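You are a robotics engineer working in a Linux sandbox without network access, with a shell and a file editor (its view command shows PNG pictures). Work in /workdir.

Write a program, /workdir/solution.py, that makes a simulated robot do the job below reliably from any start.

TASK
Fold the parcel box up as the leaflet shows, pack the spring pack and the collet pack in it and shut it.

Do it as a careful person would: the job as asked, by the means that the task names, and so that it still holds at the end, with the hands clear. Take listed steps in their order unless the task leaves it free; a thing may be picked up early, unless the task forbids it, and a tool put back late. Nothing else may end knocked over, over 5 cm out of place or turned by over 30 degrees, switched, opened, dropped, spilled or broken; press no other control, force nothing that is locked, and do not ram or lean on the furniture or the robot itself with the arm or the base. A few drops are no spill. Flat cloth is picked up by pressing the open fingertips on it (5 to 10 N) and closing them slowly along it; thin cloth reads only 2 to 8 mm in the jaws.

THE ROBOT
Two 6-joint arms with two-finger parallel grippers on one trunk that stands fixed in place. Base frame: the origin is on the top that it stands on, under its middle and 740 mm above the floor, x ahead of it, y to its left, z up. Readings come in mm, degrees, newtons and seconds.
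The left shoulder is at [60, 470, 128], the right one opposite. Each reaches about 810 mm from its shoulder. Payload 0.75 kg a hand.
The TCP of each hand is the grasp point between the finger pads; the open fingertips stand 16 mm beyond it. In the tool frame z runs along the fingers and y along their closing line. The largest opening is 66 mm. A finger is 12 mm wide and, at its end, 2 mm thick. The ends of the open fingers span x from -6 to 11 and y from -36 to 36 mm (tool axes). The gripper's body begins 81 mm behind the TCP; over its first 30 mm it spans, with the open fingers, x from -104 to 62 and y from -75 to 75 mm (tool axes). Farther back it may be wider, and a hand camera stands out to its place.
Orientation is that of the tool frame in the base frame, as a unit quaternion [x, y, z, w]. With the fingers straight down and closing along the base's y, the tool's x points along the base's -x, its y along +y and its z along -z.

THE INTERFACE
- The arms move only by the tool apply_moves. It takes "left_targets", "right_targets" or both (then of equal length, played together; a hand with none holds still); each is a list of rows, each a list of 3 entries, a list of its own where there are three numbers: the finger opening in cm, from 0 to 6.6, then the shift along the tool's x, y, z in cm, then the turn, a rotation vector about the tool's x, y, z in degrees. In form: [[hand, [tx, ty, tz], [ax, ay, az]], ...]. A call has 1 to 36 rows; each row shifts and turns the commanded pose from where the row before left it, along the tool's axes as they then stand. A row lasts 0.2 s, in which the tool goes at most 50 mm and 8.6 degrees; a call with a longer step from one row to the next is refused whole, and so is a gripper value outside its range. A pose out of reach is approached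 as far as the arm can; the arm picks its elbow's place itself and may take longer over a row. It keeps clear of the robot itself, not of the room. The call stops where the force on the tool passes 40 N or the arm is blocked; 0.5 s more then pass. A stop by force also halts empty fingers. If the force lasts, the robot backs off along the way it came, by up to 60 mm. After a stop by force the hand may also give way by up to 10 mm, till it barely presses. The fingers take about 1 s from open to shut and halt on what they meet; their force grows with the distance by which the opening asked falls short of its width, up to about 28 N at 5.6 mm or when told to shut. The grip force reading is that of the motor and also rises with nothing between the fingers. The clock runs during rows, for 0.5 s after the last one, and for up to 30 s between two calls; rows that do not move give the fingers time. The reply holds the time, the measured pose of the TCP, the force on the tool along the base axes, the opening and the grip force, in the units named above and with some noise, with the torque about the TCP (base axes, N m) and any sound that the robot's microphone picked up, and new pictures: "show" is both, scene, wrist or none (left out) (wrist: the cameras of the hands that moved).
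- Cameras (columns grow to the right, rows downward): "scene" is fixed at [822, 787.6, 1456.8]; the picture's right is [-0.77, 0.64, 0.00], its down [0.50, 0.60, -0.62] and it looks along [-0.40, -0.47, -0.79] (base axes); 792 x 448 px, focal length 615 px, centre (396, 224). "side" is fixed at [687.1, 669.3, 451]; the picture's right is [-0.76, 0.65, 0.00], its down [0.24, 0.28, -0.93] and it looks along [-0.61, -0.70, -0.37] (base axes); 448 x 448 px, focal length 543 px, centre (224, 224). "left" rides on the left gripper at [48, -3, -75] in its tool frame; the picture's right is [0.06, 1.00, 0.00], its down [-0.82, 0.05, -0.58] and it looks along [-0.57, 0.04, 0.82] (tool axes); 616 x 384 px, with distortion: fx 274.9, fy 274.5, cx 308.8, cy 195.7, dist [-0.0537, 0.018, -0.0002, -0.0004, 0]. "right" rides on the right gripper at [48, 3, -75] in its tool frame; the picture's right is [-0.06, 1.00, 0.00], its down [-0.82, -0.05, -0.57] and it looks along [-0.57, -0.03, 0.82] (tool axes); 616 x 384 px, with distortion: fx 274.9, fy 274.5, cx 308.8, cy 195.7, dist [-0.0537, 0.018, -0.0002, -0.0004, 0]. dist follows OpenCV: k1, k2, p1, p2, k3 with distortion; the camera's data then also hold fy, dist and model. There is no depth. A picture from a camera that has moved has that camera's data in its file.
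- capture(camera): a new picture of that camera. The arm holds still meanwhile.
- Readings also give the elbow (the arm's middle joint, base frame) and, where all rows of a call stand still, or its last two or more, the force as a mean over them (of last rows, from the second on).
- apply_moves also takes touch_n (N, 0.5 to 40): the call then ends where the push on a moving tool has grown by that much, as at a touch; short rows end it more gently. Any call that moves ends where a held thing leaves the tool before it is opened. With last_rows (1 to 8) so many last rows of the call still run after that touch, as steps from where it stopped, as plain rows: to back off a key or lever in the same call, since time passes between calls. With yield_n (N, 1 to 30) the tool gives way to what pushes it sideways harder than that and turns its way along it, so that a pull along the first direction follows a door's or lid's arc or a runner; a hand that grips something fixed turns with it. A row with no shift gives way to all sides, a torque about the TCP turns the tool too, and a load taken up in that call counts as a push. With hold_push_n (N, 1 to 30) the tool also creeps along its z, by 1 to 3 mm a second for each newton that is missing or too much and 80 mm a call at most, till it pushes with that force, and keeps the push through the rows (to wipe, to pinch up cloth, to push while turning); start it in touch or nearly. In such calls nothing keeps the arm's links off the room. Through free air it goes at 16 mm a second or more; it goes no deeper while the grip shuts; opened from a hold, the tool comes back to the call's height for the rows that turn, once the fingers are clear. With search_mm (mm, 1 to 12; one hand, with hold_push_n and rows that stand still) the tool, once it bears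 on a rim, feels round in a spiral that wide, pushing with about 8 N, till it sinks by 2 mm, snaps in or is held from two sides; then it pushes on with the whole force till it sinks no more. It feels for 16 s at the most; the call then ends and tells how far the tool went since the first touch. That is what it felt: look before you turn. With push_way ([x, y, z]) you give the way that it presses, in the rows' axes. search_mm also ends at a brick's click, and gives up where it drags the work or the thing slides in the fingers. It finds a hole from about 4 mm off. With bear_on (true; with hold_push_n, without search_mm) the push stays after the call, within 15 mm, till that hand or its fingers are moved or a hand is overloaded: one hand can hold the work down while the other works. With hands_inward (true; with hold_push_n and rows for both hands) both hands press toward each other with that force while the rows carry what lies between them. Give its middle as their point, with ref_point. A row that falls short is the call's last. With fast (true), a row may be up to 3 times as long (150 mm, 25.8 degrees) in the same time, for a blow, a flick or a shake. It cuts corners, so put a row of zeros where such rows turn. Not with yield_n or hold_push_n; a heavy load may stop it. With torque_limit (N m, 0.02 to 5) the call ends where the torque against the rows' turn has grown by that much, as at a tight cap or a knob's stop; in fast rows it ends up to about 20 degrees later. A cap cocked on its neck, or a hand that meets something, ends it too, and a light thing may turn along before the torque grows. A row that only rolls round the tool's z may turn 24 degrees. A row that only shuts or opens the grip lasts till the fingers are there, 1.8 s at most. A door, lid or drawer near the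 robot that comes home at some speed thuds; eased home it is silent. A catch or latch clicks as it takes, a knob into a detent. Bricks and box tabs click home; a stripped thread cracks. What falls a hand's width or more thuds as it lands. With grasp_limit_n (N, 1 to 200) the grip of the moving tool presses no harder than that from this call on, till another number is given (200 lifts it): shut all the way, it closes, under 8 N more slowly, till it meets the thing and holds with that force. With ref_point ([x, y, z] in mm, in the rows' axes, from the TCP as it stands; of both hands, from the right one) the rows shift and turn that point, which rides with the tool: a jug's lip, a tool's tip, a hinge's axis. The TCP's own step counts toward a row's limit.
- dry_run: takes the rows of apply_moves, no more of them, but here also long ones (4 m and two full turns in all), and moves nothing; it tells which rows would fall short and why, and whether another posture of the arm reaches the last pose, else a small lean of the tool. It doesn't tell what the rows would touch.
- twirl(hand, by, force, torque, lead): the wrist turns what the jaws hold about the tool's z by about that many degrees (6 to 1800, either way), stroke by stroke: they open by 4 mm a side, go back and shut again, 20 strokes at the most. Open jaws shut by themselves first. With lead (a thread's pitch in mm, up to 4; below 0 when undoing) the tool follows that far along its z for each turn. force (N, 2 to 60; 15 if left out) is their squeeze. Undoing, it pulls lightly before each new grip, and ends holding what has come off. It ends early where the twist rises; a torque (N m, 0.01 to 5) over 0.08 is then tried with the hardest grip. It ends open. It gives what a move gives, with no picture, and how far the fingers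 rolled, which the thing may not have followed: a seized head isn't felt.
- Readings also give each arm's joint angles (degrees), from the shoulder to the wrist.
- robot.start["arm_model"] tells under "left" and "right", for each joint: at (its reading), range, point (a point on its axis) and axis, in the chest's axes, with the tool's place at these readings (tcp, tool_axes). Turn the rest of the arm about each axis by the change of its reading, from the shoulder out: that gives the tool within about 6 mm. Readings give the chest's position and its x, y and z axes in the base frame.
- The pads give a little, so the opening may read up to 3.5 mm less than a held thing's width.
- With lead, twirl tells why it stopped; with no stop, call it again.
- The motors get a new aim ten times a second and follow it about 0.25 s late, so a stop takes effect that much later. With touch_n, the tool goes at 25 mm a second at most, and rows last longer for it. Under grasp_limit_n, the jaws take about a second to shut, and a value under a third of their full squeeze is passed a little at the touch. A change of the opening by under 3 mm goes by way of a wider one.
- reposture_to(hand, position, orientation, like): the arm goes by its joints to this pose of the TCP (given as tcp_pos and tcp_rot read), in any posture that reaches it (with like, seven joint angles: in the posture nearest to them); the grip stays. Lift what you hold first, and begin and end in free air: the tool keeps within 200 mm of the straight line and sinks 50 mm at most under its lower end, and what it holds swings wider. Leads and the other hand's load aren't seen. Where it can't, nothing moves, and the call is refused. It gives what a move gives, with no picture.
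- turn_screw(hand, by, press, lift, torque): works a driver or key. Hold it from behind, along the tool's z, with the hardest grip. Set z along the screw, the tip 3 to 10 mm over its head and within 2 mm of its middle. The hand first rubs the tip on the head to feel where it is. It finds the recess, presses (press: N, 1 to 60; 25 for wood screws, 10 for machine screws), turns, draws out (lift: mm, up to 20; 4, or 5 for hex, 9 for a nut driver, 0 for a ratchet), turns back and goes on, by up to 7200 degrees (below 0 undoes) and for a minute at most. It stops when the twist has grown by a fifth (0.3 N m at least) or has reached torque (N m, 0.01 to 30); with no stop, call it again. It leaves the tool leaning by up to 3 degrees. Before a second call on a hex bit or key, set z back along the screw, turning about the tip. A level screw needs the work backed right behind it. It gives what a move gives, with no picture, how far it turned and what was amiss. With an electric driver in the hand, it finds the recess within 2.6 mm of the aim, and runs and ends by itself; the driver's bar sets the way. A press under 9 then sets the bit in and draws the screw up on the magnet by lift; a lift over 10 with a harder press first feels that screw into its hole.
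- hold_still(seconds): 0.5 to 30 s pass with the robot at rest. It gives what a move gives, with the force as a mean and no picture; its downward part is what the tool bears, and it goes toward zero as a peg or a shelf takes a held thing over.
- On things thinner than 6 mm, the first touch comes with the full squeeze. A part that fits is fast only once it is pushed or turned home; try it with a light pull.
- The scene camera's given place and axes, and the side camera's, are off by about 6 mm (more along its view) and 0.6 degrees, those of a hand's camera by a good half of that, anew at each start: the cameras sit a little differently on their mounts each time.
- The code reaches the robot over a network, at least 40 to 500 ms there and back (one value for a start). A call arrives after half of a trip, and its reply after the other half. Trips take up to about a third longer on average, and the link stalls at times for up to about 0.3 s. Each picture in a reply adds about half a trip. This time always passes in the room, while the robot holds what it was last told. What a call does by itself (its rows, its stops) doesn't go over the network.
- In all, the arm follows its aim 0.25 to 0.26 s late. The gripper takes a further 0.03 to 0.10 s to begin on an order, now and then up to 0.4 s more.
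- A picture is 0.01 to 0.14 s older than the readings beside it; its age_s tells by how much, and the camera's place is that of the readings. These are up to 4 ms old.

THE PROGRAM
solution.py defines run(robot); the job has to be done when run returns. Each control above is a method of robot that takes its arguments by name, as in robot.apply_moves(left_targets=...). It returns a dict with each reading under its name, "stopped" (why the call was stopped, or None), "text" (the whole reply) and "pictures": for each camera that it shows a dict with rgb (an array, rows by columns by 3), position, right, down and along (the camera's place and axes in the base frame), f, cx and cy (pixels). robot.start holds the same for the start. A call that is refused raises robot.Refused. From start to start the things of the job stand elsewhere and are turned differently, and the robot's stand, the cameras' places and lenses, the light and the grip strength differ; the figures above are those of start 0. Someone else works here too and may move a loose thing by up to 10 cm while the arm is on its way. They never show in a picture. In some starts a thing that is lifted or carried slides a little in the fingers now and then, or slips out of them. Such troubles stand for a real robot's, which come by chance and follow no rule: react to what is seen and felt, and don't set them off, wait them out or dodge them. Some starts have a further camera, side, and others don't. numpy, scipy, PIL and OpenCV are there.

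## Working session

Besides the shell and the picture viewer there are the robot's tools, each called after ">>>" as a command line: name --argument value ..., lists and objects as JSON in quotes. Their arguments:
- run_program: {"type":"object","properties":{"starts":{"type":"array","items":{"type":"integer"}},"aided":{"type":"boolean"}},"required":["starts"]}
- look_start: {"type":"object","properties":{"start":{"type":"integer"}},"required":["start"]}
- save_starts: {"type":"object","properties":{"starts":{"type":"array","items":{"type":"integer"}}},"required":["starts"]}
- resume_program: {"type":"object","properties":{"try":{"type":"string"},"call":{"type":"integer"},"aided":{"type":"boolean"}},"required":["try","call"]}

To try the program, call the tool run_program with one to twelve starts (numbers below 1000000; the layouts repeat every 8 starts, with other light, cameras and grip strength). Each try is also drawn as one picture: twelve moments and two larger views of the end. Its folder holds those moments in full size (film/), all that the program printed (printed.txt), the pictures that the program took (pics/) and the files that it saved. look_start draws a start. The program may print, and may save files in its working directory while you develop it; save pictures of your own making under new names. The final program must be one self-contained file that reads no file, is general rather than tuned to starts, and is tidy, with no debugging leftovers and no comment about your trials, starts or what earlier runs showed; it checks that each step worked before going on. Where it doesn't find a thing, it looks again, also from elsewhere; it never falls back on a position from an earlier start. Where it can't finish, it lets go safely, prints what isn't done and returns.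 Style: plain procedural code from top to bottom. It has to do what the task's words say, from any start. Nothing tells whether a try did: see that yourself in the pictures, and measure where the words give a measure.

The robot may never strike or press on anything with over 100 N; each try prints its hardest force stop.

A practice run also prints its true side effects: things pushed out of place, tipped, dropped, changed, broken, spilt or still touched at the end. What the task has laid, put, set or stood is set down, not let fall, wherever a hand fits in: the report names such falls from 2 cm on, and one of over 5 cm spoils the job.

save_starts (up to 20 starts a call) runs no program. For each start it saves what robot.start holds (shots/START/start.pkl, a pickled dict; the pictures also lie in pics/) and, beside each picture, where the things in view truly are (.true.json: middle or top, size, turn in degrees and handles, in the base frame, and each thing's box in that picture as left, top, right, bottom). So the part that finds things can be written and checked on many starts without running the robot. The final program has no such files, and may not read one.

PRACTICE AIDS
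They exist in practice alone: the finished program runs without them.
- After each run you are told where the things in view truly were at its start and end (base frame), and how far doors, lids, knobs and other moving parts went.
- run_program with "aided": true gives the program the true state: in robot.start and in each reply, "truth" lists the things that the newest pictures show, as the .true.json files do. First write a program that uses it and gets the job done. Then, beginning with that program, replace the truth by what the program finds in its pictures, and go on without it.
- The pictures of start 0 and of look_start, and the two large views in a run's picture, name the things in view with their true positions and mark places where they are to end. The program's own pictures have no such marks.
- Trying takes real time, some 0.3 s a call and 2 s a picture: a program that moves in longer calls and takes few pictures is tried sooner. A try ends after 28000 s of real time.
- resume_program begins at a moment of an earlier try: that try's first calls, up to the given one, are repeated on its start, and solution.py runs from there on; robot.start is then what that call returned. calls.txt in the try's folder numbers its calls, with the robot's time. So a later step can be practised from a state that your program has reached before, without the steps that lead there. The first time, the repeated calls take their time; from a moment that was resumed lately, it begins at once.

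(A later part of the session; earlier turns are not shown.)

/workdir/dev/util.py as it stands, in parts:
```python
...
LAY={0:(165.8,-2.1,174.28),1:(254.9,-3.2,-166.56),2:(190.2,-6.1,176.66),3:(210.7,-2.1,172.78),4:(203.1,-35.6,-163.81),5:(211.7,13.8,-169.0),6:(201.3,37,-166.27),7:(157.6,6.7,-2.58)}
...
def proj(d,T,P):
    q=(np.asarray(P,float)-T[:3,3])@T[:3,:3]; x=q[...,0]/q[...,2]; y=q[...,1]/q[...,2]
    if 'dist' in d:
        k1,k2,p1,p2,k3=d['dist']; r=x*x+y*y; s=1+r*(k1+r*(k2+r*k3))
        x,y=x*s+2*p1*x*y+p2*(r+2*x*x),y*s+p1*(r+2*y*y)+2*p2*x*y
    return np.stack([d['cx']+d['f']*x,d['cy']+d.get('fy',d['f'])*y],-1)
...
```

```bash
cd /workdir
cat > dev/core1.py <<'E'
import numpy as np, cv2, pickle
from scipy.spatial.transform import Rotation as Rot

HANDS = ('left', 'right')
J6 = [0, 1, 3, 4, 5, 6]
S = {}


def unit(v):
    v = np.asarray(v, float)
    return v / np.linalg.norm(v)


def rotm(v):
    return cv2.Rodrigues(np.asarray(v, float))[0]


def rotv(R):
    return Rot.from_matrix(R).as_rotvec()


def mat(p, R=None):
    T = np.eye(4)
    T[:3, 3] = p
    if R is not None:
        T[:3, :3] = R
    return T


def inv(T):
    return mat(-T[:3, :3].T @ T[:3, 3], T[:3, :3].T)


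def at(T, p):
    return np.asarray(p, float) @ T[:3, :3].T + T[:3, 3]


def frame(z, x):
    z = unit(z)
    x = unit(np.asarray(x, float) - z * np.dot(x, z))
    return np.column_stack([x, np.cross(z, x), z])


def ortho(R):
    u, _, v = np.linalg.svd(R)
    return u @ v


def blend(A, B, s):
    return mat(A[:3, 3] + s * (B[:3, 3] - A[:3, 3]), A[:3, :3] @ rotm(s * rotv(A[:3, :3].T @ B[:3, :3])))


def gap(A, B):
    return np.linalg.norm(A[:3, 3] - B[:3, 3]), np.degrees(np.linalg.norm(rotv(A[:3, :3].T @ B[:3, :3])))


def cross(a, b):
    return np.stack([a[..., 1] * b[..., 2] - a[..., 2] * b[..., 1], a[..., 2] * b[..., 0] - a[..., 0] * b[..., 2],
                     a[..., 0] * b[..., 1] - a[..., 1] * b[..., 0]], -1)


def fk(A, q):
    R, t = np.eye(3), np.zeros(3)
    pts, axs = np.zeros((6, 3)), np.zeros((6, 3))
    for i in range(6):
        pts[i], axs[i] = R @ A['pt'][i] + t, R @ A['ax'][i]
        Q = rotm(axs[i] * (q[i] - A['at'][i]))
        R, t = Q @ R, Q @ (t - pts[i]) + pts[i]
    return mat(t, R) @ A['T'], pts, axs


def jac(T, pts, axs):
    return np.vstack([cross(axs, T[:3, 3] - pts).T, axs.T])


def ik(A, T, q):
    q = np.array(q, float)
    W = np.array([1, 1, 1, 200, 200, 200.])
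    for _ in range(50):
        F, pts, axs = fk(A, q)
        e = np.r_[T[:3, 3] - F[:3, 3], rotv(T[:3, :3] @ F[:3, :3].T)] * W
        if np.abs(e).max() < 0.02:
            break
        J = jac(F, pts, axs) * W[:, None]
        d = np.linalg.solve(J.T @ J + 10 * np.eye(6), J.T @ e)
        q = np.clip(q + d * min(1, 0.4 / np.abs(d).max()), A['lim'][:, 0], A['lim'][:, 1])
    return q, np.abs(e).max()


def read_pose(r, h):
    return mat(r[h + '_tcp_pos'], Rot.from_quat(r[h + '_tcp_rot']).as_matrix())


def read_q(r, h):
    return ik(S[h], read_pose(r, h), np.radians(np.array(r[h + '_joint angles'])[J6]))[0]


def true_pose(h):
    return fk(S[h], S[h]['q'] + S[h]['off'])[0]


def begin(robot):
    r = robot.start
    S.update(robot=robot, last=r, log=[])
    for h in HANDS:
        m = r['arm_model'][h]
        o = np.array([0, 0, r['chest position'][2]], float)
        S[h] = dict(at=np.radians(np.array(m['at'])[J6]), lim=np.radians(np.array(m['range'])[J6]),
                    pt=np.array(m['point'])[J6] + o, ax=np.array([unit(m['axis'][i]) for i in J6]),
                    T=mat(np.array(m['tcp']) + o, ortho(np.array(m['tool_axes']).T)),
                    off=np.zeros(6), grip=66.0, servo=np.array([0.18, 0.10, 0.2, 0.42]), way=np.zeros(6))
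        S[h]['cov'] = np.diag(np.r_[np.zeros(6), 0.04, 0.03, 0.2, 0.1] ** 2)
        S[h]['q'] = read_q(r, h)
        resync(h)


def lag_terms(A, q, way):
    """How far each joint rests from its aim: a fixed part, and a part linear in the servo figures (radians)."""
    _, pts, _ = fk(A, q)
    r = np.linalg.norm((pts - pts[1])[:, :2], axis=1) * np.sign((pts - pts[1])[:, :2] @ (pts[4] - pts[1])[:2])
    load = (7.2 * r[2] + 3.3 * r[3] + 2.8 * r[4] + 7.1 * r[5]) / 1000
    L = np.zeros((6, 4))
    L[1, :2] = load, -way[1] * (load + 4.5)
    L[2, 2:] = 1, -way[2]
    return np.radians(-way * [0.14, 0, 0, 0.16, 0.27, 0.15]), np.radians(L)


def lag(A, q, way):
    fixed, L = lag_terms(A, q, way)
    return fixed + L @ A['servo']


def resync(h):
    A = S[h]
    A['way'] = np.zeros(6)
    A['goal'] = A['q'] + A['off']
    A['cmd'] = fk(A, A['q'] - lag(A, A['q'], A['way']))[0]
    p = A['cmd'][:3, 3]
    X = np.eye(6)
    X[:3, 3:] = cross(np.eye(3), -p).T
    A['cov'][:6, :], A['cov'][:, :6] = 0, 0
    A['cov'][:6, :6] = X @ np.diag(np.array([4, 4, 7, 0.012, 0.012, 0.012]) ** 2) @ X.T


def learn(h):
    """After a free move, refine the estimate of the robot's hidden aim and of the joints' friction."""
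    A = S[h]
    qc, _ = ik(A, A['cmd'], A['q'])
    F, pts, axs = fk(A, qc)
    X = np.eye(6)
    X[:3, 3:] = cross(np.eye(3), F[:3, 3]).T
    fixed, L = lag_terms(A, A['q'], A['way'])
    H = np.hstack([np.linalg.pinv(jac(F, pts, axs)) @ X, L])
    y = A['q'] - qc - fixed - L @ A['servo']
    sd = np.radians([0.1, 0.2, 0.18, 0.2, 0.2, 0.25]) + np.radians([.1, .8, .3, .1, .2, .1]) * (1 - np.abs(A['way']))
    C = H @ A['cov'] @ H.T
    sd *= np.maximum(1, np.abs(y) / np.sqrt(np.diag(C) + sd ** 2) / 1.5)
    K = A['cov'] @ H.T @ np.linalg.inv(C + np.diag(sd ** 2))
    x = K @ y
    A['cov'] = A['cov'] - K @ H @ A['cov']
    A['cmd'] = mat(x[:3], rotm(x[3:6])) @ A['cmd']
    A['servo'] = A['servo'] + x[6:]


def note(r, tag=''):
    S['last'] = r
    for h in HANDS:
        if h + '_tcp_pos' in r:
            S[h]['q'] = read_q(r, h)
    S['log'].append(dict(r=r, tag=tag, box=S.get('box'), **{h: dict(q=S[h]['q'], goal=S[h]['goal'], off=S[h]['off'], cmd=S[h]['cmd'], way=S[h]['way']) for h in HANDS}))


def play(tracks, rest=1, free=(), tag='', **options):
    """Run joint tracks {hand: [(q, grip), ...]} of equal length, one row each, with the joints' lag made up for."""
    rows = {h: [] for h in tracks}
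    for i in range(len(next(iter(tracks.values())))):
        aims = {}
        for h, track in tracks.items():
            A, (q, grip) = S[h], track[i]
            A['way'] = np.clip(A['way'] + (q - A['goal']) / np.radians(0.15), -1, 1)
            A['goal'], A['grip'] = q, grip
            aims[h] = fk(A, q - A['off'] - lag(A, q, A['way']))[0]
        n = 1 + int(max(max(d / 49, a / 8.4) for d, a in (gap(S[h]['cmd'], aims[h]) for h in tracks)))
        for h in tracks:
            start = S[h]['cmd']
            for k in range(1, n + 1):
                aim = blend(start, aims[h], k / n)
                D = inv(S[h]['cmd']) @ aim
                rows[h].append([float(S[h]['grip']) / 10, (D[:3, 3] / 10).tolist(), np.degrees(rotv(D[:3, :3])).tolist()])
                S[h]['cmd'] = aim
    for h in tracks:
        rows[h] += [[float(S[h]['grip']) / 10, [0, 0, 0], [0, 0, 0]]] * rest
    count = len(next(iter(rows.values())))
    for i in range(0, count, 36):
        extra = {k: v for k, v in options.items() if k != 'show' or i + 36 >= count}
        r = S['robot'].apply_moves(**{h + '_targets': rows[h][i:i + 36] for h in tracks}, **extra)
        note(r, tag)
        short = [l for l in r['text'].split('\n') if 'out of reach' in l]
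        if r['stopped'] or short:
            print('STOP', tag, r['stopped'], short)
            for h in tracks:
                resync(h)
            return False
    for h in free:
        learn(h)
    return True


def move(paths, step=25, turn=5, joints=False, **options):
    """Move through the waypoints {hand: [(pose, grip), ...]}, straight or by the joints."""
    tracks = {h: [] for h in paths}
    now = {h: (S[h]['goal'], S[h]['grip']) for h in paths}
    for i in range(max(len(p) for p in paths.values())):
        legs, n = {}, 1
        for h, path in paths.items():
            T, grip = path[min(i, len(path) - 1)]
            start = fk(S[h], now[h][0])[0]
            T = start if T is None else T
            d, a = gap(start, T)
            q = None
            if joints:
                q = solve(h, T)
                a = max(a, np.degrees(np.abs(q - now[h][0]).max()) * 0.7)
            legs[h] = start, T, q, now[h][1] if grip is None else grip
            n = max(n, int(np.ceil(d / step)), int(np.ceil(a / turn)))
        for h, (start, T, end, grip) in legs.items():
            q0, g0 = now[h]
            q = q0
            for k in range(1, n + 1):
                if joints:
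                    q = q0 + (end - q0) * k / n
                else:
                    q, miss = ik(S[h], blend(start, T, k / n), q)
                    if miss > 3:
                        print('IKMISS', h, options.get('tag'), round(miss), np.degrees(q).round())
                tracks[h].append((q, grip))
            now[h] = q, grip
    return play(tracks, **options)


def solve(h, T):
    """Joint angles for a pose, in the elbow-up posture with the wrist bent down."""
    A = S[h]
    best = None
    wrist = at(T, [0, 0, -200])[:2] - A['pt'][1][:2]
    side = 1 if h == 'right' else -1
    for roll in (0, 1.8, -1.8):
        q, miss = ik(A, T, [side * np.arctan2(wrist[1], wrist[0]), 0.3, 1.4, 0, 1.2, roll])
        cost = miss + 5 * (q[4] < 0) + 0.1 * abs(q[3])
        if best is None or cost < best[0]:
            best = cost, q, miss
        if cost < 0.3:
            break
    if best[2] > 3:
        print('IKMISS solve', h, round(best[2]), np.degrees(best[1]).round())
    return best[1]


def settle(h, tol=1.0, tries=3, **options):
    """Nudge a free hand till its true pose is within tol mm of its goal."""
    A = S[h]
    for _ in range(tries):
        if gap(true_pose(h), fk(A, A['goal'])[0])[0] < tol:
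            return
        miss = A['goal'] - A['off'] - A['q']
        way = np.clip(A['way'] + miss / np.radians(0.1), -1, 1)
        qc, _ = ik(A, A['cmd'], A['q'])
        aim = fk(A, qc + miss - lag(A, A['q'], way) + lag(A, A['q'], A['way']))[0]
        D = inv(A['cmd']) @ aim
        A['cmd'], A['way'] = aim, way
        still = [float(A['grip']) / 10, [0, 0, 0], [0, 0, 0]]
        note(S['robot'].apply_moves(**{h + '_targets': [[still[0], (D[:3, 3] / 10).tolist(), np.degrees(rotv(D[:3, :3])).tolist()], still]}), 'settle')


def plan_frame(x, y, yaw):
    """The box's own frame: a away from the mast, b toward the front wall, z up; mirrored if the front is on the right."""
    front = np.array([np.sin(yaw), -np.cos(yaw), 0])
    out = np.array([front[1], -front[0], 0]) * np.sign(front[1])
    return mat([x, y, 0], np.column_stack([out, front, [0, 0, 1]]))


def tool(p, z, x, tip=(0, 0, 16)):
    """The tool pose that puts its point tip at p, with its axes z and x; all in the box's frame."""
    B = S['box']
    R = frame(B[:3, :3] @ np.asarray(z, float), B[:3, :3] @ np.asarray(x, float))
    tip = np.array(tip, float) * [1, np.linalg.det(B[:3, :3]), 1]
    return mat(at(B, p) - R @ tip, R)
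E
cat > dev/dbg.py <<'E'


np.set_printoptions(suppress=True, linewidth=200, precision=1)
CAL = {2: dict(left=[-0.09, 0.29, -0.24, -0.53, 0.84, 1.92], right=[-0.26, -0.63, 0.51, 1.59, -1.09, 2.71])}


def dump():
    pickle.dump(dict(log=S['log'], start=S['robot'].start), open('log.pkl', 'wb'))


def truth(tag=''):
    r = S['last']
    out = []
    for t in r.get('truth', []):
        n = t['name'].replace('parcel box ', '')
        if n == 'parcel box':
            out.insert(0, f"box{t['centre']} y{t['yaw']} t{t['tilt']}")
        elif 'now' in t and abs(t['now']) > 0.5:
            out.append(''.join(w[0] + (w[1] if w in ('wall', 'wing', 'flap') else '') for w in n.split()) + f"={t['now']:.0f}")
    print(f"[{len(S['log'])}] {tag}", *out[:1], *sorted(out[1:]))


def where(h, tip=(0, 0, 16)):
    B = S['box']
    tip = np.array(tip, float) * [1, np.linalg.det(B[:3, :3]), 1]
    g = at(inv(B), at(fk(S[h], S[h]['goal'])[0], tip))
    p = at(inv(B), at(true_pose(h), tip))
    return f"{h[0]} at{p} off{p - g} F{np.array(S['last'][h + '_wrist_force']) @ B[:3, :3]} g{S['last'][h + '_grip_width']}"
E
cat > dev/exp1.py <<'E'


def run(robot):
    begin(robot)
    for h in HANDS:
        S[h]['off'] = np.radians(CAL[2][h]); resync(h)
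    S['box'] = plan_frame(190.2, -6.1, np.radians(176.66))
    F, K = 'left', 'right'
    try:
        # gripper pictures
        Tk = mat([250, -60, 120], frame([0, 0, -1], [-1, 0, 0]))
        move({K: [(Tk, 66)], F: [(mat([250, 200, 200], frame([0, -1, -.9], [0, -1, 1])), 66)]}, joints=True, free=HANDS, rest=2)
        print(where(F), where(K))
        move({F: [(mat([250, 150, 150], frame([0, -1, -.65], [0, -1, -1])), 66)]}, joints=True, free=[F], rest=2, show='wrist')
        print(where(F), where(K))
        for a, g in ((0, 66), (45, 66), (90, 66), (90, 0), (135, 0), (180, 0)):
            move({K: [(Tk @ mat([0, 0, 0], rotm([0, 0, -np.radians(a)])), g)]}, free=[K], rest=5)
            print(where(K)); settle(K); print('   ', where(K))
            note(robot.capture(camera='left'), 'g')
        for p in ((0, -60, 60), (50, -20, 100), (50, -100, 30), (0, -40, 40), (100, -40, 40), (100, -40, 80), (100, -40, 20)):
            move({K: [(tool(p, [0, .5, -1], [-1, 0, 0]), 66)], F: [(tool(np.array(p) * [1, -1, 1] + [0, 100, 0], [0, -.5, -1], [-1, 0, 0]), 66)]}, free=HANDS, rest=1)
            print(where(F), where(K))
        print(S[F]['servo'] * 100, S[K]['servo'] * 100)
    finally:
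        dump()
E
cat dev/core1.py dev/dbg.py dev/exp1.py > solution.py
```

```text
(no output)
```

>>> run_program --starts '[2]' --aided true

```text
start 2: the program ran to its end; ended at 89 s after 33 calls; force stops 0; side effects: none; picture: runs/005_start2/film.png
truly, at the start (base frame, mm): parcel box middle [190.0, -6.0, 2.0], turned 177.0 degrees; spring pack middle [42.0, 240.0, 9.0], turned -176.0 degrees; parcel box inside top [190.0, -8.0, 3.0], turned 177.0 degrees; collet pack middle [198.0, 307.0, 9.0], turned -153.0 degrees; parcel box left lid wing middle [284.0, -257.0, 2.0], turned to 0.0 degrees (shut 90.0, open 0.0); parcel box lid flap middle [170.0, -360.0, 2.0], turned to 0.0 degrees (shut 90.0, open 0.0); parcel box inner wall middle [201.0, 176.0, 2.0], turned to -0.0 degrees (shut 90.0, open 0.0); parcel box lid middle [176.0, -247.0, 2.0], turned to 0.0 degrees (shut 90.0, open 0.0); parcel box wall top middle [199.0, 147.0, 2.0], turned to -0.0 degrees (shut 90.0, open 0.0); parcel box left front ear middle [315.0, 110.0, 2.0], turned to -0.0 degrees (shut 90.0, open 0.0); parcel box front wall middle [197.0, 117.0, 2.0], turned to -0.0 degrees (shut 90.0, open 0.0); parcel box left back ear middle [301.0, -135.0, 2.0], turned to 0.0 degrees (shut 90.0, open 0.0); parcel box right front ear middle [79.0, 123.0, 2.0], turned to -0.0 degrees (shut 90.0, open 0.0); parcel box right lid wing middle [68.0, -244.0, 2.0], turned to 0.0 degrees (shut 90.0, open 0.0)
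truly, at the end (base frame, mm): parcel box middle [190.0, -6.0, 2.0], turned 177.0 degrees; spring pack middle [42.0, 240.0, 9.0], turned -176.0 degrees; parcel box inside top [190.0, -8.0, 3.0], turned 177.0 degrees; collet pack middle [198.0, 307.0, 9.0], turned -153.0 degrees; parcel box left front ear middle [315.0, 110.0, 2.0], turned to -0.0 degrees (shut 90.0, open 0.0); parcel box left side middle [308.0, -13.0, 2.0], turned to 0.0 degrees (shut 90.0, open 0.0); parcel box left back ear middle [301.0, -135.0, 2.0], turned to 0.0 degrees (shut 90.0, open 0.0); parcel box wall top middle [199.0, 147.0, 2.0], turned to -0.0 degrees (shut 90.0, open 0.0); parcel box front wall middle [197.0, 117.0, 2.0], turned to -0.0 degrees (shut 90.0, open 0.0); parcel box inner wall middle [201.0, 176.0, 2.0], turned to -0.0 degrees (shut 90.0, open 0.0); parcel box back wall middle [183.0, -129.0, 2.0], turned to -0.0 degrees (shut 90.0, open 0.0); parcel box left lid wing middle [284.0, -257.0, 2.0], turned to 0.0 degrees (shut 90.0, open 0.0); parcel box lid middle [176.0, -247.0, 2.0], turned to 0.0 degrees (shut 90.0, open 0.0); parcel box right front ear middle [79.0, 123.0, 2.0], turned to -0.0 degrees (shut 90.0, open 0.0); parcel box right side middle [72.0, 1.0, 2.0], turned to 0.0 degrees (shut 90.0, open 0.0); parcel box right back ear middle [65.0, -121.0, 2.0], turned to 0.0 degrees (shut 90.0, open 0.0)
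truly, parts that move: parcel box left lid wing turns from 90 (shut) to 0 (open) degrees: 0 at the start, 0 to 0 on the way, 0 at the end; parcel box lid flap turns from 90 (shut) to 0 (open) degrees: 0 at the start, 0 to 0 on the way, 0 at the end; parcel box inner wall turns from 90 (shut) to 0 (open) degrees: -0 at the start, -0 to -0 on the way, -0 at the end; parcel box lid turns from 90 (shut) to 0 (open) degrees: 0 at the start, 0 to 0 on the way, 0 at the end; parcel box wall top turns from 90 (shut) to 0 (open) degrees: -0 at the start, -0 to -0 on the way, -0 at the end; parcel box left front ear turns from 90 (shut) to 0 (open) degrees: -0 at the start, -0 to -0 on the way, -0 at the end; parcel box front wall turns from 90 (shut) to 0 (open) degrees: -0 at the start, -0 to -0 on the way, -0 at the end; parcel box left back ear turns from 90 (shut) to 0 (open) degrees: 0 at the start, 0 to 0 on the way, 0 at the end
 [  55.   13.  105.   21.   40. -175.]
IKMISS right None 329 [  55.   13.  105.   21.   40. -175.]
IKMISS right None 344 [  55.   13.  105.   21.   41. -175.]
IKMISS right None 359 [  55.   13.  105.   21.   41. -175.]
IKMISS right None 374 [  55.   13.  105.   21.   41. -175.]
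IKMISS right None 389 [  55.   13.  105.   21.   41. -175.]
IKMISS right None 404 [  55.   13.  105.   21.   41. -175.]
IKMISS right None 419 [  55.   13.  104.   20.   42. -175.]
IKMISS right None 434 [  55.   13.  104.   20.   42. -175.]
l at[100.  141.5  81. ] off[0.  1.5 1. ] F[ 0.3  0.2 -5. ] g65.9 r at[101.4 -43.4  75. ] off[ 1.4 -3.6 -5.1] F[ 0.3  0.7 -4.7] g66.1
IKMISS right None 16 [  55.   13.  104.   20.   42. -175.]
IKMISS right None 32 [  55.   13.  105.   21.   41. -175.]
IKMISS right None 48 [  55.   13.  105.   21.   41. -175.]
IKMISS right None 64 [  55.   13.  105.   21.   40. -175.]
IKMISS right None 81 [  55.   13.  105.   21.   40. -175.]
IKMISS right None 97 [  55.   14.  105.   21.   40. -175.]
IKMISS right None 113 [  55.   14.  106.   21.   39. -175.]
IKMISS right None 129 [  55.   14.  106.   22.   39. -175.]
IKMISS right None 145 [  55.   14.  106.   22.   39. -175.]
IKMISS right None 161 [  55.   14.  106.   22.   38. -175.]
IKMISS right None 178 [  55.   15.  106.   22.   38. -175.]
IKMISS right None 194 [  55.   15.  106.   22.   38. -175.]
IKMISS right None 210 [  55.   15.  107.   22.   37. -175.]
IKMISS right None 226 [  55.   15.  107.   23.   37. -175.]
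IKMISS right None 243 [  55.   15.  107.   23.   37. -175.]
IKMISS right None 259 [  55.   16.  107.   23.   36. -175.]
IKMISS right None 275 [  55.   16.  107.   23.   36. -175.]
IKMISS right None 291 [  55.   16.  107.   23.   36. -175.]
IKMISS right None 308 [  55.   16.  107.   24.   35. -175.]
IKMISS right None 324 [  55.   17.  108.   24.   35. -175.]
IKMISS right None 340 [  55.   17.  108.   24.   35. -175.]
IKMISS right None 356 [  55.   17.  108.   24.   34. -175.]
IKMISS right None 373 [  55.   17.  108.   24.   34. -175.]
IKMISS right None 389 [  55.   18.  108.   25.   34. -175.]
IKMISS right None 405 [  55.   18.  108.   25.   33. -175.]
IKMISS right None 422 [  55.   18.  108.   25.   33. -175.]
IKMISS right None 438 [  55.   18.  108.   25.   33. -175.]
IKMISS right None 455 [  55.   18.  109.   26.   32. -175.]
l at[101.6 142.1  19.3] off[ 1.6  2.1 -0.7] F[0.9 0.7 3.2] g65.9 r at[101.  -42.6  20.9] off[ 1.1 -2.7  0.8] F[0.3 0.6 3.1] g66.1
[16.3 10.  17.5 42.7] [15.6  8.7  6.3 32.8]
```

```bash
cd /workdir; grep -v "IKMISS right None" runs/005_start2/printed.txt; python3 - <<'E'
import pickle,numpy as np,cv2
L=pickle.load(open('runs/005_start2/log.pkl','rb'))
ims=[l['r']['pictures']['left']['rgb'][:,:,::-1] for l in L['log'] if l['tag']=='g']
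cv2.imwrite('m.png',np.vstack([np.hstack(ims[i:i+2]) for i in (0,2,4)]))
print([l['r'].keys() for l in L['log'] if l['tag']=='g'][0])
E
```

```text
l at[ 48.9 196.8 186.7] off[ 0.6 -0.5 -2.6] F[ 5.6 -3.1  1. ] g65.9 r at[ 63.9 -50.4 103.1] off[ 1.1 -0.  -0.9] F[-3.  -7.9 -0.2] g66.1
l at[ 51.6 147.  140.3] off[ 0.2  1.1 -1. ] F[-0.   2.3  2.5] g65.9 r at[ 63.8 -48.8 103.1] off[ 0.9  1.5 -0.9] F[-1.3 -2.8  0.3] g66.1
r at[ 63.9 -48.1 102.9] off[ 1.   2.3 -1.1] F[-0.2 -0.4  0.7] g66.1
    r at[ 63.3 -50.6 104.5] off[ 0.4 -0.3  0.5] F[-3.  -8.4 -1.2] g66.1
r at[ 63.1 -50.6 103.7] off[ 0.2 -0.3 -0.3] F[0.2 0.2 1.5] g66.1
    r at[ 63.1 -50.6 103.7] off[ 0.2 -0.3 -0.3] F[0.2 0.2 1.5] g66.1
r at[ 62.7 -50.7 103.3] off[-0.1 -0.4 -0.7] F[-0.5 -0.5  1.2] g66.1
    r at[ 62.7 -50.7 103.3] off[-0.1 -0.4 -0.7] F[-0.5 -0.5  1.2] g66.1
r at[ 62.7 -50.4 102.8] off[-0.1 -0.1 -1.2] F[0.7 3.1 1.7] g0.1
    r at[ 63.3 -49.7 104.6] off[0.4 0.6 0.6] F[-3.4 -8.5 -1.4] g0.1
r at[ 61.8 -49.7 103.9] off[-1.   0.6 -0.1] F[-1.2 -1.8  0.5] g0.1
    r at[ 63.2 -49.8 104.5] off[0.4 0.5 0.5] F[1.6 5.5 2.5] g0.1
r at[ 61.4 -52.5 101.6] off[-1.4 -2.2 -2.4] F[ 0.2  0.6 -1.6] g0.1
    r at[ 63.1 -50.  104.4] off[0.3 0.3 0.4] F[1.  0.9 3.5] g0.1
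l at[  0.4 159.5  60.3] off[ 0.4 -0.5  0.3] F[-3.3  5.3 -1.2] g65.9 r at[ -1.4 -59.8  61.6] off[-1.2  0.1  1.6] F[-0.3  0.9  1.8] g66.1
l at[ 51.  120.8  99.4] off[ 1.   0.8 -0.6] F[-5.7  4.5 -1.4] g65.9 r at[ 51.7 -21.6 100.3] off[ 1.9 -1.7  0.3] F[-4.2 -6.6 -1.4] g66.1
l at[ 50.  199.7  30.7] off[ 0.  -0.3  0.7] F[ 0.6 -0.5  3.9] g65.9 r at[  47.9 -100.7   31.2] off[-2.  -0.9  1. ] F[ 3.4  6.7 -1.7] g66.1
l at[  0.4 140.6  40. ] off[0.4 0.6 0. ] F[-2.8  5.2  2.2] g65.9 r at[  0.4 -40.1  40.2] off[ 0.6 -0.2  0.1] F[-1.2 -4.9  0.8] g66.1
l at[ 99.2 140.2  41.4] off[-0.8  0.2  1.4] F[-7.1  4.4  0.5] g65.9 r at[ 99.8 -42.4  39.4] off[-0.2 -2.6 -0.7] F[-4.8 -6.  -0.6] g66.1
l at[100.  141.5  81. ] off[0.  1.5 1. ] F[ 0.3  0.2 -5. ] g65.9 r at[101.4 -43.4  75. ] off[ 1.4 -3.6 -5.1] F[ 0.3  0.7 -4.7] g66.1
l at[101.6 142.1  19.3] off[ 1.6  2.1 -0.7] F[0.9 0.7 3.2] g65.9 r at[101.  -42.6  20.9] off[ 1.1 -2.7  0.8] F[0.3 0.6 3.1] g66.1
[16.3 10.  17.5 42.7] [15.6  8.7  6.3 32.8]
dict_keys(['stopped', 'text', 'taken', 'truth', 'pictures'])
```

View /workdir/m.png

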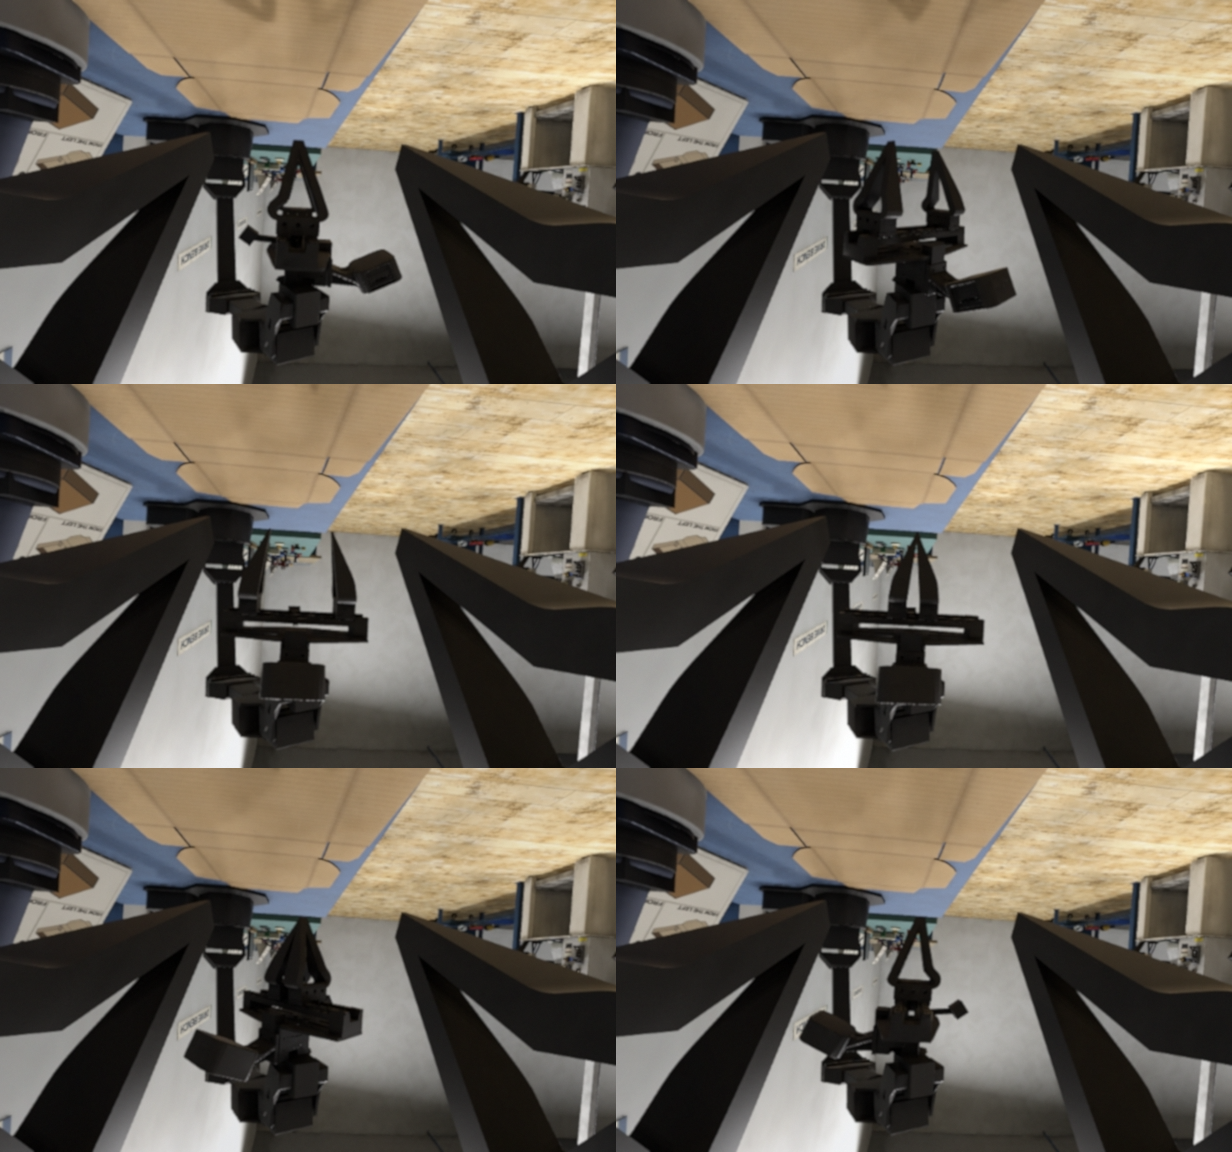

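```bash
cd /workdir; python3 - <<'E'
import sys; sys.path.insert(0,'dev')
from util import *
import core1 as c
L=pickle.load(open('runs/005_start2/log.pkl','rb'))
class R: start=L['start']
c.begin(R)
G=[l for l in L['log'] if l['tag']=='g']
M=c.mat([47.99,-2.58,-74.68],c.rotm(np.radians([-28.04,-26.45,83.6])))@c.mat([1.33,.93,3.61],c.rotm(np.radians([.16,.1,-.06])))
ims=[]
for i,ax,o in ((0,0,-36),(5,0,0),(2,1,0),(3,1,0)):
    l=G[i]; C=c.fk(c.S['left'],l['left']['q']+l['left']['off'])[0]@M; T=c.fk(c.S['right'],l['right']['q']+l['right']['off'])[0]
    s=3;U,Z=np.meshgrid(np.arange(-130,90,1/s) if i!=5 else np.arange(-50,70,1/s),np.arange(-200,30,1/s))
    if ax: U,Z=np.meshgrid(np.arange(-85,85,1/s) if i==2 else np.arange(-40,40,1/s),np.arange(-200,30,1/s))
    P=np.zeros(U.shape+(3,)); P[...,ax]=U; P[...,2]=Z
    if i==0: P[...,1]=np.where((Z>-80)&(abs(U)<30),36,0)
    d=l['r']['pictures']['left']; uv=proj(d,C,c.at(T,P)).astype(np.float32)
    im=cv2.remap((255*(d['rgb'][:,:,::-1]/255)**.5).astype(np.uint8),uv[...,0],uv[...,1],cv2.INTER_CUBIC)
    for u in range(-120,100,20):
        x=int((u-U[0,0])*s); cv2.line(im,(x,0),(x,999),(0,0,255) if u==0 else (0,200,0),1); cv2.putText(im,str(u),(x,12),0,.35,(0,255,255))
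    for z in range(-200,30,20):
        y=int((z+200)*s); cv2.line(im,(0,y),(999,y),(0,0,255) if z==0 else (0,200,0),1); cv2.putText(im,str(z),(0,y),0,.35,(0,255,255))
    ims.append(im)
cv2.imwrite('m.png',np.hstack(ims))
E
```

```text
(no output)
```

View /workdir/m.png

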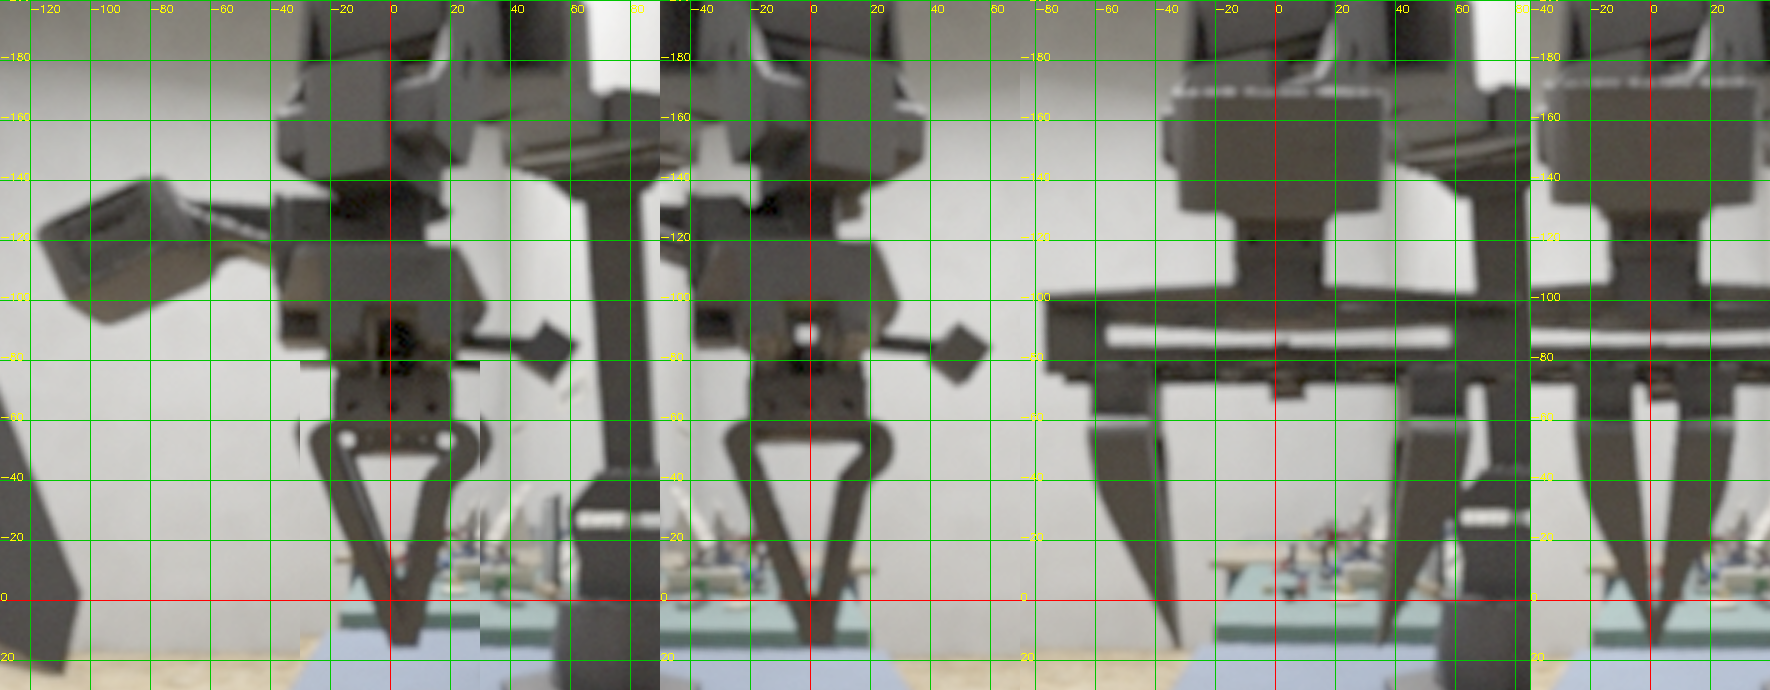

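```bash
cd /workdir
sed -i "s/                        print('IKMISS', h, options.get('tag'), round(miss), np.degrees(q).round())/                        raise RuntimeError(f'IKMISS {h} {miss:.0f} {np.degrees(q).round()}')/" dev/core1.py
cat > dev/film.py <<'E'
import sys,pickle,numpy as np,cv2,glob
# usage: film.py run cam[,cam] first last step cols scale
run=sorted(glob.glob(f'runs/*{sys.argv[1]}*'))[-1] if sys.argv[1]!='last' else sorted(glob.glob('runs/*'))[-1]
L=pickle.load(open(run+'/log.pkl','rb'))['log']
cams=sys.argv[2].split(','); a,b,st,cols=[int(x) for x in sys.argv[3:7]]; sc=float(sys.argv[7]) if len(sys.argv)>7 else 1
ims=[]
for i,l in enumerate(L):
    if not a<=i+1<=b: continue
    for c in cams:
        d=(l['r'].get('pictures') or {}).get(c)
        if d is None: continue
        im=d['rgb'][:,:,::-1].copy()
        if c in('left','right'): im=im[::-1,::-1].copy()
        else:
            q=(np.array([215,0,45])-d['position']); q=np.array([q@d['right'],q@d['down'],q@d['along']]); u=d['cx']+d['f']*q[0]/q[2]; v=d['cy']+d['f']*q[1]/q[2]
            k=1.45*q[2]/d['f']; im=cv2.warpAffine(im,np.array([[k,0,308-k*u],[0,k,192-k*v]]),(616,384),flags=cv2.INTER_CUBIC)
        im=cv2.resize(im,None,fx=sc,fy=sc,interpolation=cv2.INTER_AREA)
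        cv2.putText(im,f"{i+1} {l['tag']}",(3,14),0,.5,(0,0,255),2); ims.append(im)
ims=ims[::st]
while len(ims)%cols: ims.append(ims[0]*0)
cv2.imwrite('m.png',np.vstack([np.hstack(ims[i:i+cols]) for i in range(0,len(ims),cols)])); print(run,len(ims))
E
cat >> dev/dbg.py <<'E'


def snap(tag='', cam='side'):
    r = S['robot'].capture(camera=cam)
    last = S['last']
    note(r, tag)
    truth(tag)
    S['last'] = last
E
cat > dev/exp2.py <<'E'


def run(robot):
    begin(robot)
    for h in HANDS:
        S[h]['off'] = np.radians(CAL[2][h]); resync(h)
    S['box'] = plan_frame(190.2, -6.1, np.radians(176.66))
    F, K = 'left', 'right'
    try:
        hold = lambda z: tool([20, 60, z], [0, -.6, -1], [0, 1, 0], (3, 0, 16))
        def tip(r, th, lean=.3):
            th = np.radians(th)
            return tool([91.2 + r * np.cos(th), -50, 1.5 + r * np.sin(th)], [-lean, .45, -1], [0, -1, 0], (6, 33, 16))
        print(at(inv(S['box']), at(tip(60, 0), [0, 0, 16])))
        move({K: [(tip(90, 60), 66)], F: [(hold(80), 0)]}, joints=True, free=HANDS)
        move({K: [(tip(62, 12), 66)], F: [(hold(15), 0)]}, free=HANDS)
        print(where(F, (3, 0, 16)), where(K, (6, 33, 16)))
        move({K: [(tip(62, -4), 66)], F: [(hold(-12), 0)]}, step=8)
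        print(where(F, (3, 0, 16)), where(K, (6, 33, 16))); snap('down')
        move({K: [(tip(48, -4), 66)]}, step=5)
        print(where(F, (3, 0, 16)), where(K, (6, 33, 16))); snap('in')
        for th in (5, 15, 30):
            move({K: [(tip(48, th), 66)]}, step=4)
            print(where(K, (6, 33, 16))); snap(f'up{th}')
        move({K: [(tip(44, 45), 66)]}, step=4); print(where(K, (6, 33, 16))); snap('45')
        move({K: [(tip(44, 10), 66)]}, step=6); print(where(K, (6, 33, 16))); snap('back')
        for top in (70, 90, 110, 130, 150):
            move({K: [(tip(44, t), 66) for t in range(20, top + 1, 10)]}, step=8); print(where(K, (6, 33, 16))); snap(f'fold{top}')
            move({K: [(tip(44, t), 66) for t in range(top, 9, -10)]}, step=8); snap('back')
        robot.hold_still(seconds=20); snap('later')
    finally:
        dump()
E
cat dev/core1.py dev/dbg.py dev/exp2.py > solution.py
```

```text
(no output)
```

>>> run_program --starts '[2]' --aided true

```text
start 2: the program ran to its end; ended at 68 s after 38 calls; force stops 0; side effects: spares parcel is still touched; picture: runs/006_start2/film.png
truly, at the start (base frame, mm): parcel box middle [190.0, -6.0, 2.0], turned 177.0 degrees; spring pack middle [42.0, 240.0, 9.0], turned -176.0 degrees; parcel box inside top [190.0, -8.0, 3.0], turned 177.0 degrees; collet pack middle [198.0, 307.0, 9.0], turned -153.0 degrees; parcel box left lid wing middle [284.0, -257.0, 2.0], turned to 0.0 degrees (shut 90.0, open 0.0); parcel box lid flap middle [170.0, -360.0, 2.0], turned to 0.0 degrees (shut 90.0, open 0.0); parcel box inner wall middle [201.0, 176.0, 2.0], turned to -0.0 degrees (shut 90.0, open 0.0); parcel box lid middle [176.0, -247.0, 2.0], turned to 0.0 degrees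 (shut 90.0, open 0.0); parcel box wall top middle [199.0, 147.0, 2.0], turned to -0.0 degrees (shut 90.0, open 0.0); parcel box left front ear middle [315.0, 110.0, 2.0], turned to -0.0 degrees (shut 90.0, open 0.0); parcel box front wall middle [197.0, 117.0, 2.0], turned to -0.0 degrees (shut 90.0, open 0.0); parcel box left back ear middle [301.0, -135.0, 2.0], turned to 0.0 degrees (shut 90.0, open 0.0); parcel box right front ear middle [79.0, 123.0, 2.0], turned to -0.0 degrees (shut 90.0, open 0.0); parcel box right lid wing middle [68.0, -244.0, 2.0], turned to 0.0 degrees (shut 90.0, open 0.0)
truly, at the end (base frame, mm): parcel box middle [190.0, -14.0, 2.0], turned 175.0 degrees; spring pack middle [42.0, 240.0, 9.0], turned -176.0 degrees; parcel box inside top [190.0, -15.0, 3.0], turned 175.0 degrees; collet pack middle [198.0, 307.0, 9.0], turned -153.0 degrees; parcel box front wall middle [200.0, 109.0, 2.0], turned to 0.0 degrees (shut 90.0, open 0.0); parcel box left side middle [308.0, -23.0, 2.0], turned to 0.0 degrees (shut 90.0, open 0.0); parcel box wall top middle [203.0, 139.0, 2.0], turned to -0.0 degrees (shut 90.0, open 0.0); parcel box left back ear middle [298.0, -145.0, 2.0], turned to 0.1 degrees (shut 90.0, open 0.0); parcel box left front ear middle [318.0, 99.0, 2.0], turned to 0.0 degrees (shut 90.0, open 0.0); parcel box inner wall middle [205.0, 168.0, 2.0], turned to -0.0 degrees (shut 90.0, open 0.0); parcel box right front ear middle [83.0, 118.0, 2.0], turned to 0.0 degrees (shut 90.0, open 0.0); parcel box right side middle [73.0, -4.0, 2.0], turned to 0.1 degrees (shut 90.0, open 0.0); parcel box back wall middle [181.0, -137.0, 2.0], turned to 0.0 degrees (shut 90.0, open 0.0); parcel box left lid wing middle [279.0,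 -266.0, 2.0], turned to 0.0 degrees (shut 90.0, open 0.0); parcel box right back ear middle [63.0, -127.0, 2.0], turned to 0.0 degrees (shut 90.0, open 0.0); parcel box lid middle [171.0, -254.0, 2.0], turned to -0.0 degrees (shut 90.0, open 0.0)
truly, parts that move: parcel box left lid wing turns from 90 (shut) to 0 (open) degrees: 0 at the start, 0 to 0 on the way, 0 at the end; parcel box lid flap turns from 90 (shut) to 0 (open) degrees: 0 at the start, 0 to 0 on the way, 0 at the end; parcel box inner wall turns from 90 (shut) to 0 (open) degrees: -0 at the start, -0 to -0 on the way, -0 at the end; parcel box lid turns from 90 (shut) to 0 (open) degrees: 0 at the start, 0 to 0 on the way, -0 at the end; parcel box wall top turns from 90 (shut) to 0 (open) degrees: -0 at the start, -0 to -0 on the way, -0 at the end; parcel box left front ear turns from 90 (shut) to 0 (open) degrees: -0 at the start, -0 to -0 on the way, 0 at the end; parcel box front wall turns from 90 (shut) to 0 (open) degrees: -0 at the start, -0 to -0 on the way, 0 at the end; parcel box left back ear turns from 90 (shut) to 0 (open) degrees: 0 at the start, 0 to 0.1 on the way, 0.1 at the end
[183.5 -44.5  -5.7]
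l at[19.4 59.4 15.6] off[-0.6 -0.6  0.6] F[ 1.2 -0.3  3.5] g0.0 r at[149.6 -49.4  13.4] off[-2.3  0.6 -1. ] F[-1.6 -0.8  3. ] g66.1
l at[22.2 52.6  5.7] off[ 2.2 -7.4 17.7] F[-2.4  6.9 25.1] g0.0 r at[151.4 -50.3   3.2] off[-1.6 -0.3  6. ] F[ -8.2 -10.2  13.8] g66.1
[4] down box[192.0, -13.0, 2.0] y177.0 t0
l at[22.3 52.5  5.7] off[ 2.3 -7.5 17.7] F[-3.1  6.2 22.6] g0.0 r at[149.9 -50.6   3.1] off[10.8 -0.6  5. ] F[12.9  7.1  0. ] g65.3
[6] in box[192.0, -13.0, 2.0] y177.0 t0
r at[147.6 -52.6   4.7] off[ 8.6 -2.6 -1. ] F[ 6.6  1.5 -5.9] g65.3
[8] up5 box[191.0, -13.0, 2.0] y176.0 t0 ls=2
r at[139.5 -50.6  12.8] off[ 2.  -0.6 -1.1] F[ 0.5  1.  -4.2] g65.7
[10] up15 box[190.0, -13.0, 2.0] y176.0 t0
r at[133.8 -50.8  24.9] off[ 1.1 -0.8 -0.6] F[ 7.3  7.2 -3.7] g65.7
[12] up30 box[190.0, -13.0, 2.0] y176.0 t0
r at[123.8 -50.   31.3] off[ 1.4  0.  -1.3] F[ 7.5  7.1 -2.8] g65.7
[14] 45 box[190.0, -13.0, 2.0] y176.0 t0
r at[135.3 -49.6   8.6] off[ 0.8  0.4 -0.5] F[-6.1 -5.5  2.3] g65.7
[16] back box[190.0, -13.0, 2.0] y176.0 t0
r at[107.2 -50.5  41.5] off[ 1.  -0.5 -1.4] F[ 7.   6.6 -3. ] g65.7
[18] fold70 box[190.0, -13.0, 2.0] y175.0 t0
[20] back box[190.0, -13.0, 2.0] y175.0 t0
r at[ 92.  -50.4  43.6] off[ 0.8 -0.4 -1.9] F[ 5.7  6.5 -2. ] g65.7
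[22] fold90 box[190.0, -13.0, 2.0] y175.0 t0
[24] back box[190.0, -13.0, 2.0] y175.0 t0
r at[ 77.7 -51.4  41.1] off[ 1.5 -1.4 -1.8] F[ 6.1  8.8 -2.7] g65.7
[26] fold110 box[190.0, -13.0, 2.0] y175.0 t0
[28] back box[190.0, -13.0, 2.0] y175.0 t0
r at[ 64.9 -50.4  33.2] off[ 1.9 -0.4 -2. ] F[ 6.2  6.3 -1.3] g65.7
[30] fold130 box[190.0, -13.0, 2.0] y175.0 t0
[32] back box[190.0, -14.0, 2.0] y175.0 t0
r at[ 57.7 -50.2  23.9] off[ 4.6 -0.2  0.4] F[ 4.8 -1.6 13.5] g65.2
[34] fold150 box[190.0, -14.0, 2.0] y175.0 t0
[36] back box[190.0, -14.0, 2.0] y175.0 t0
[37] later box[190.0, -14.0, 2.0] y175.0 t0
```

```bash
cd /workdir; python3 dev/film.py last side 1 12 1 3
```

```text
runs/006_start2 6
```

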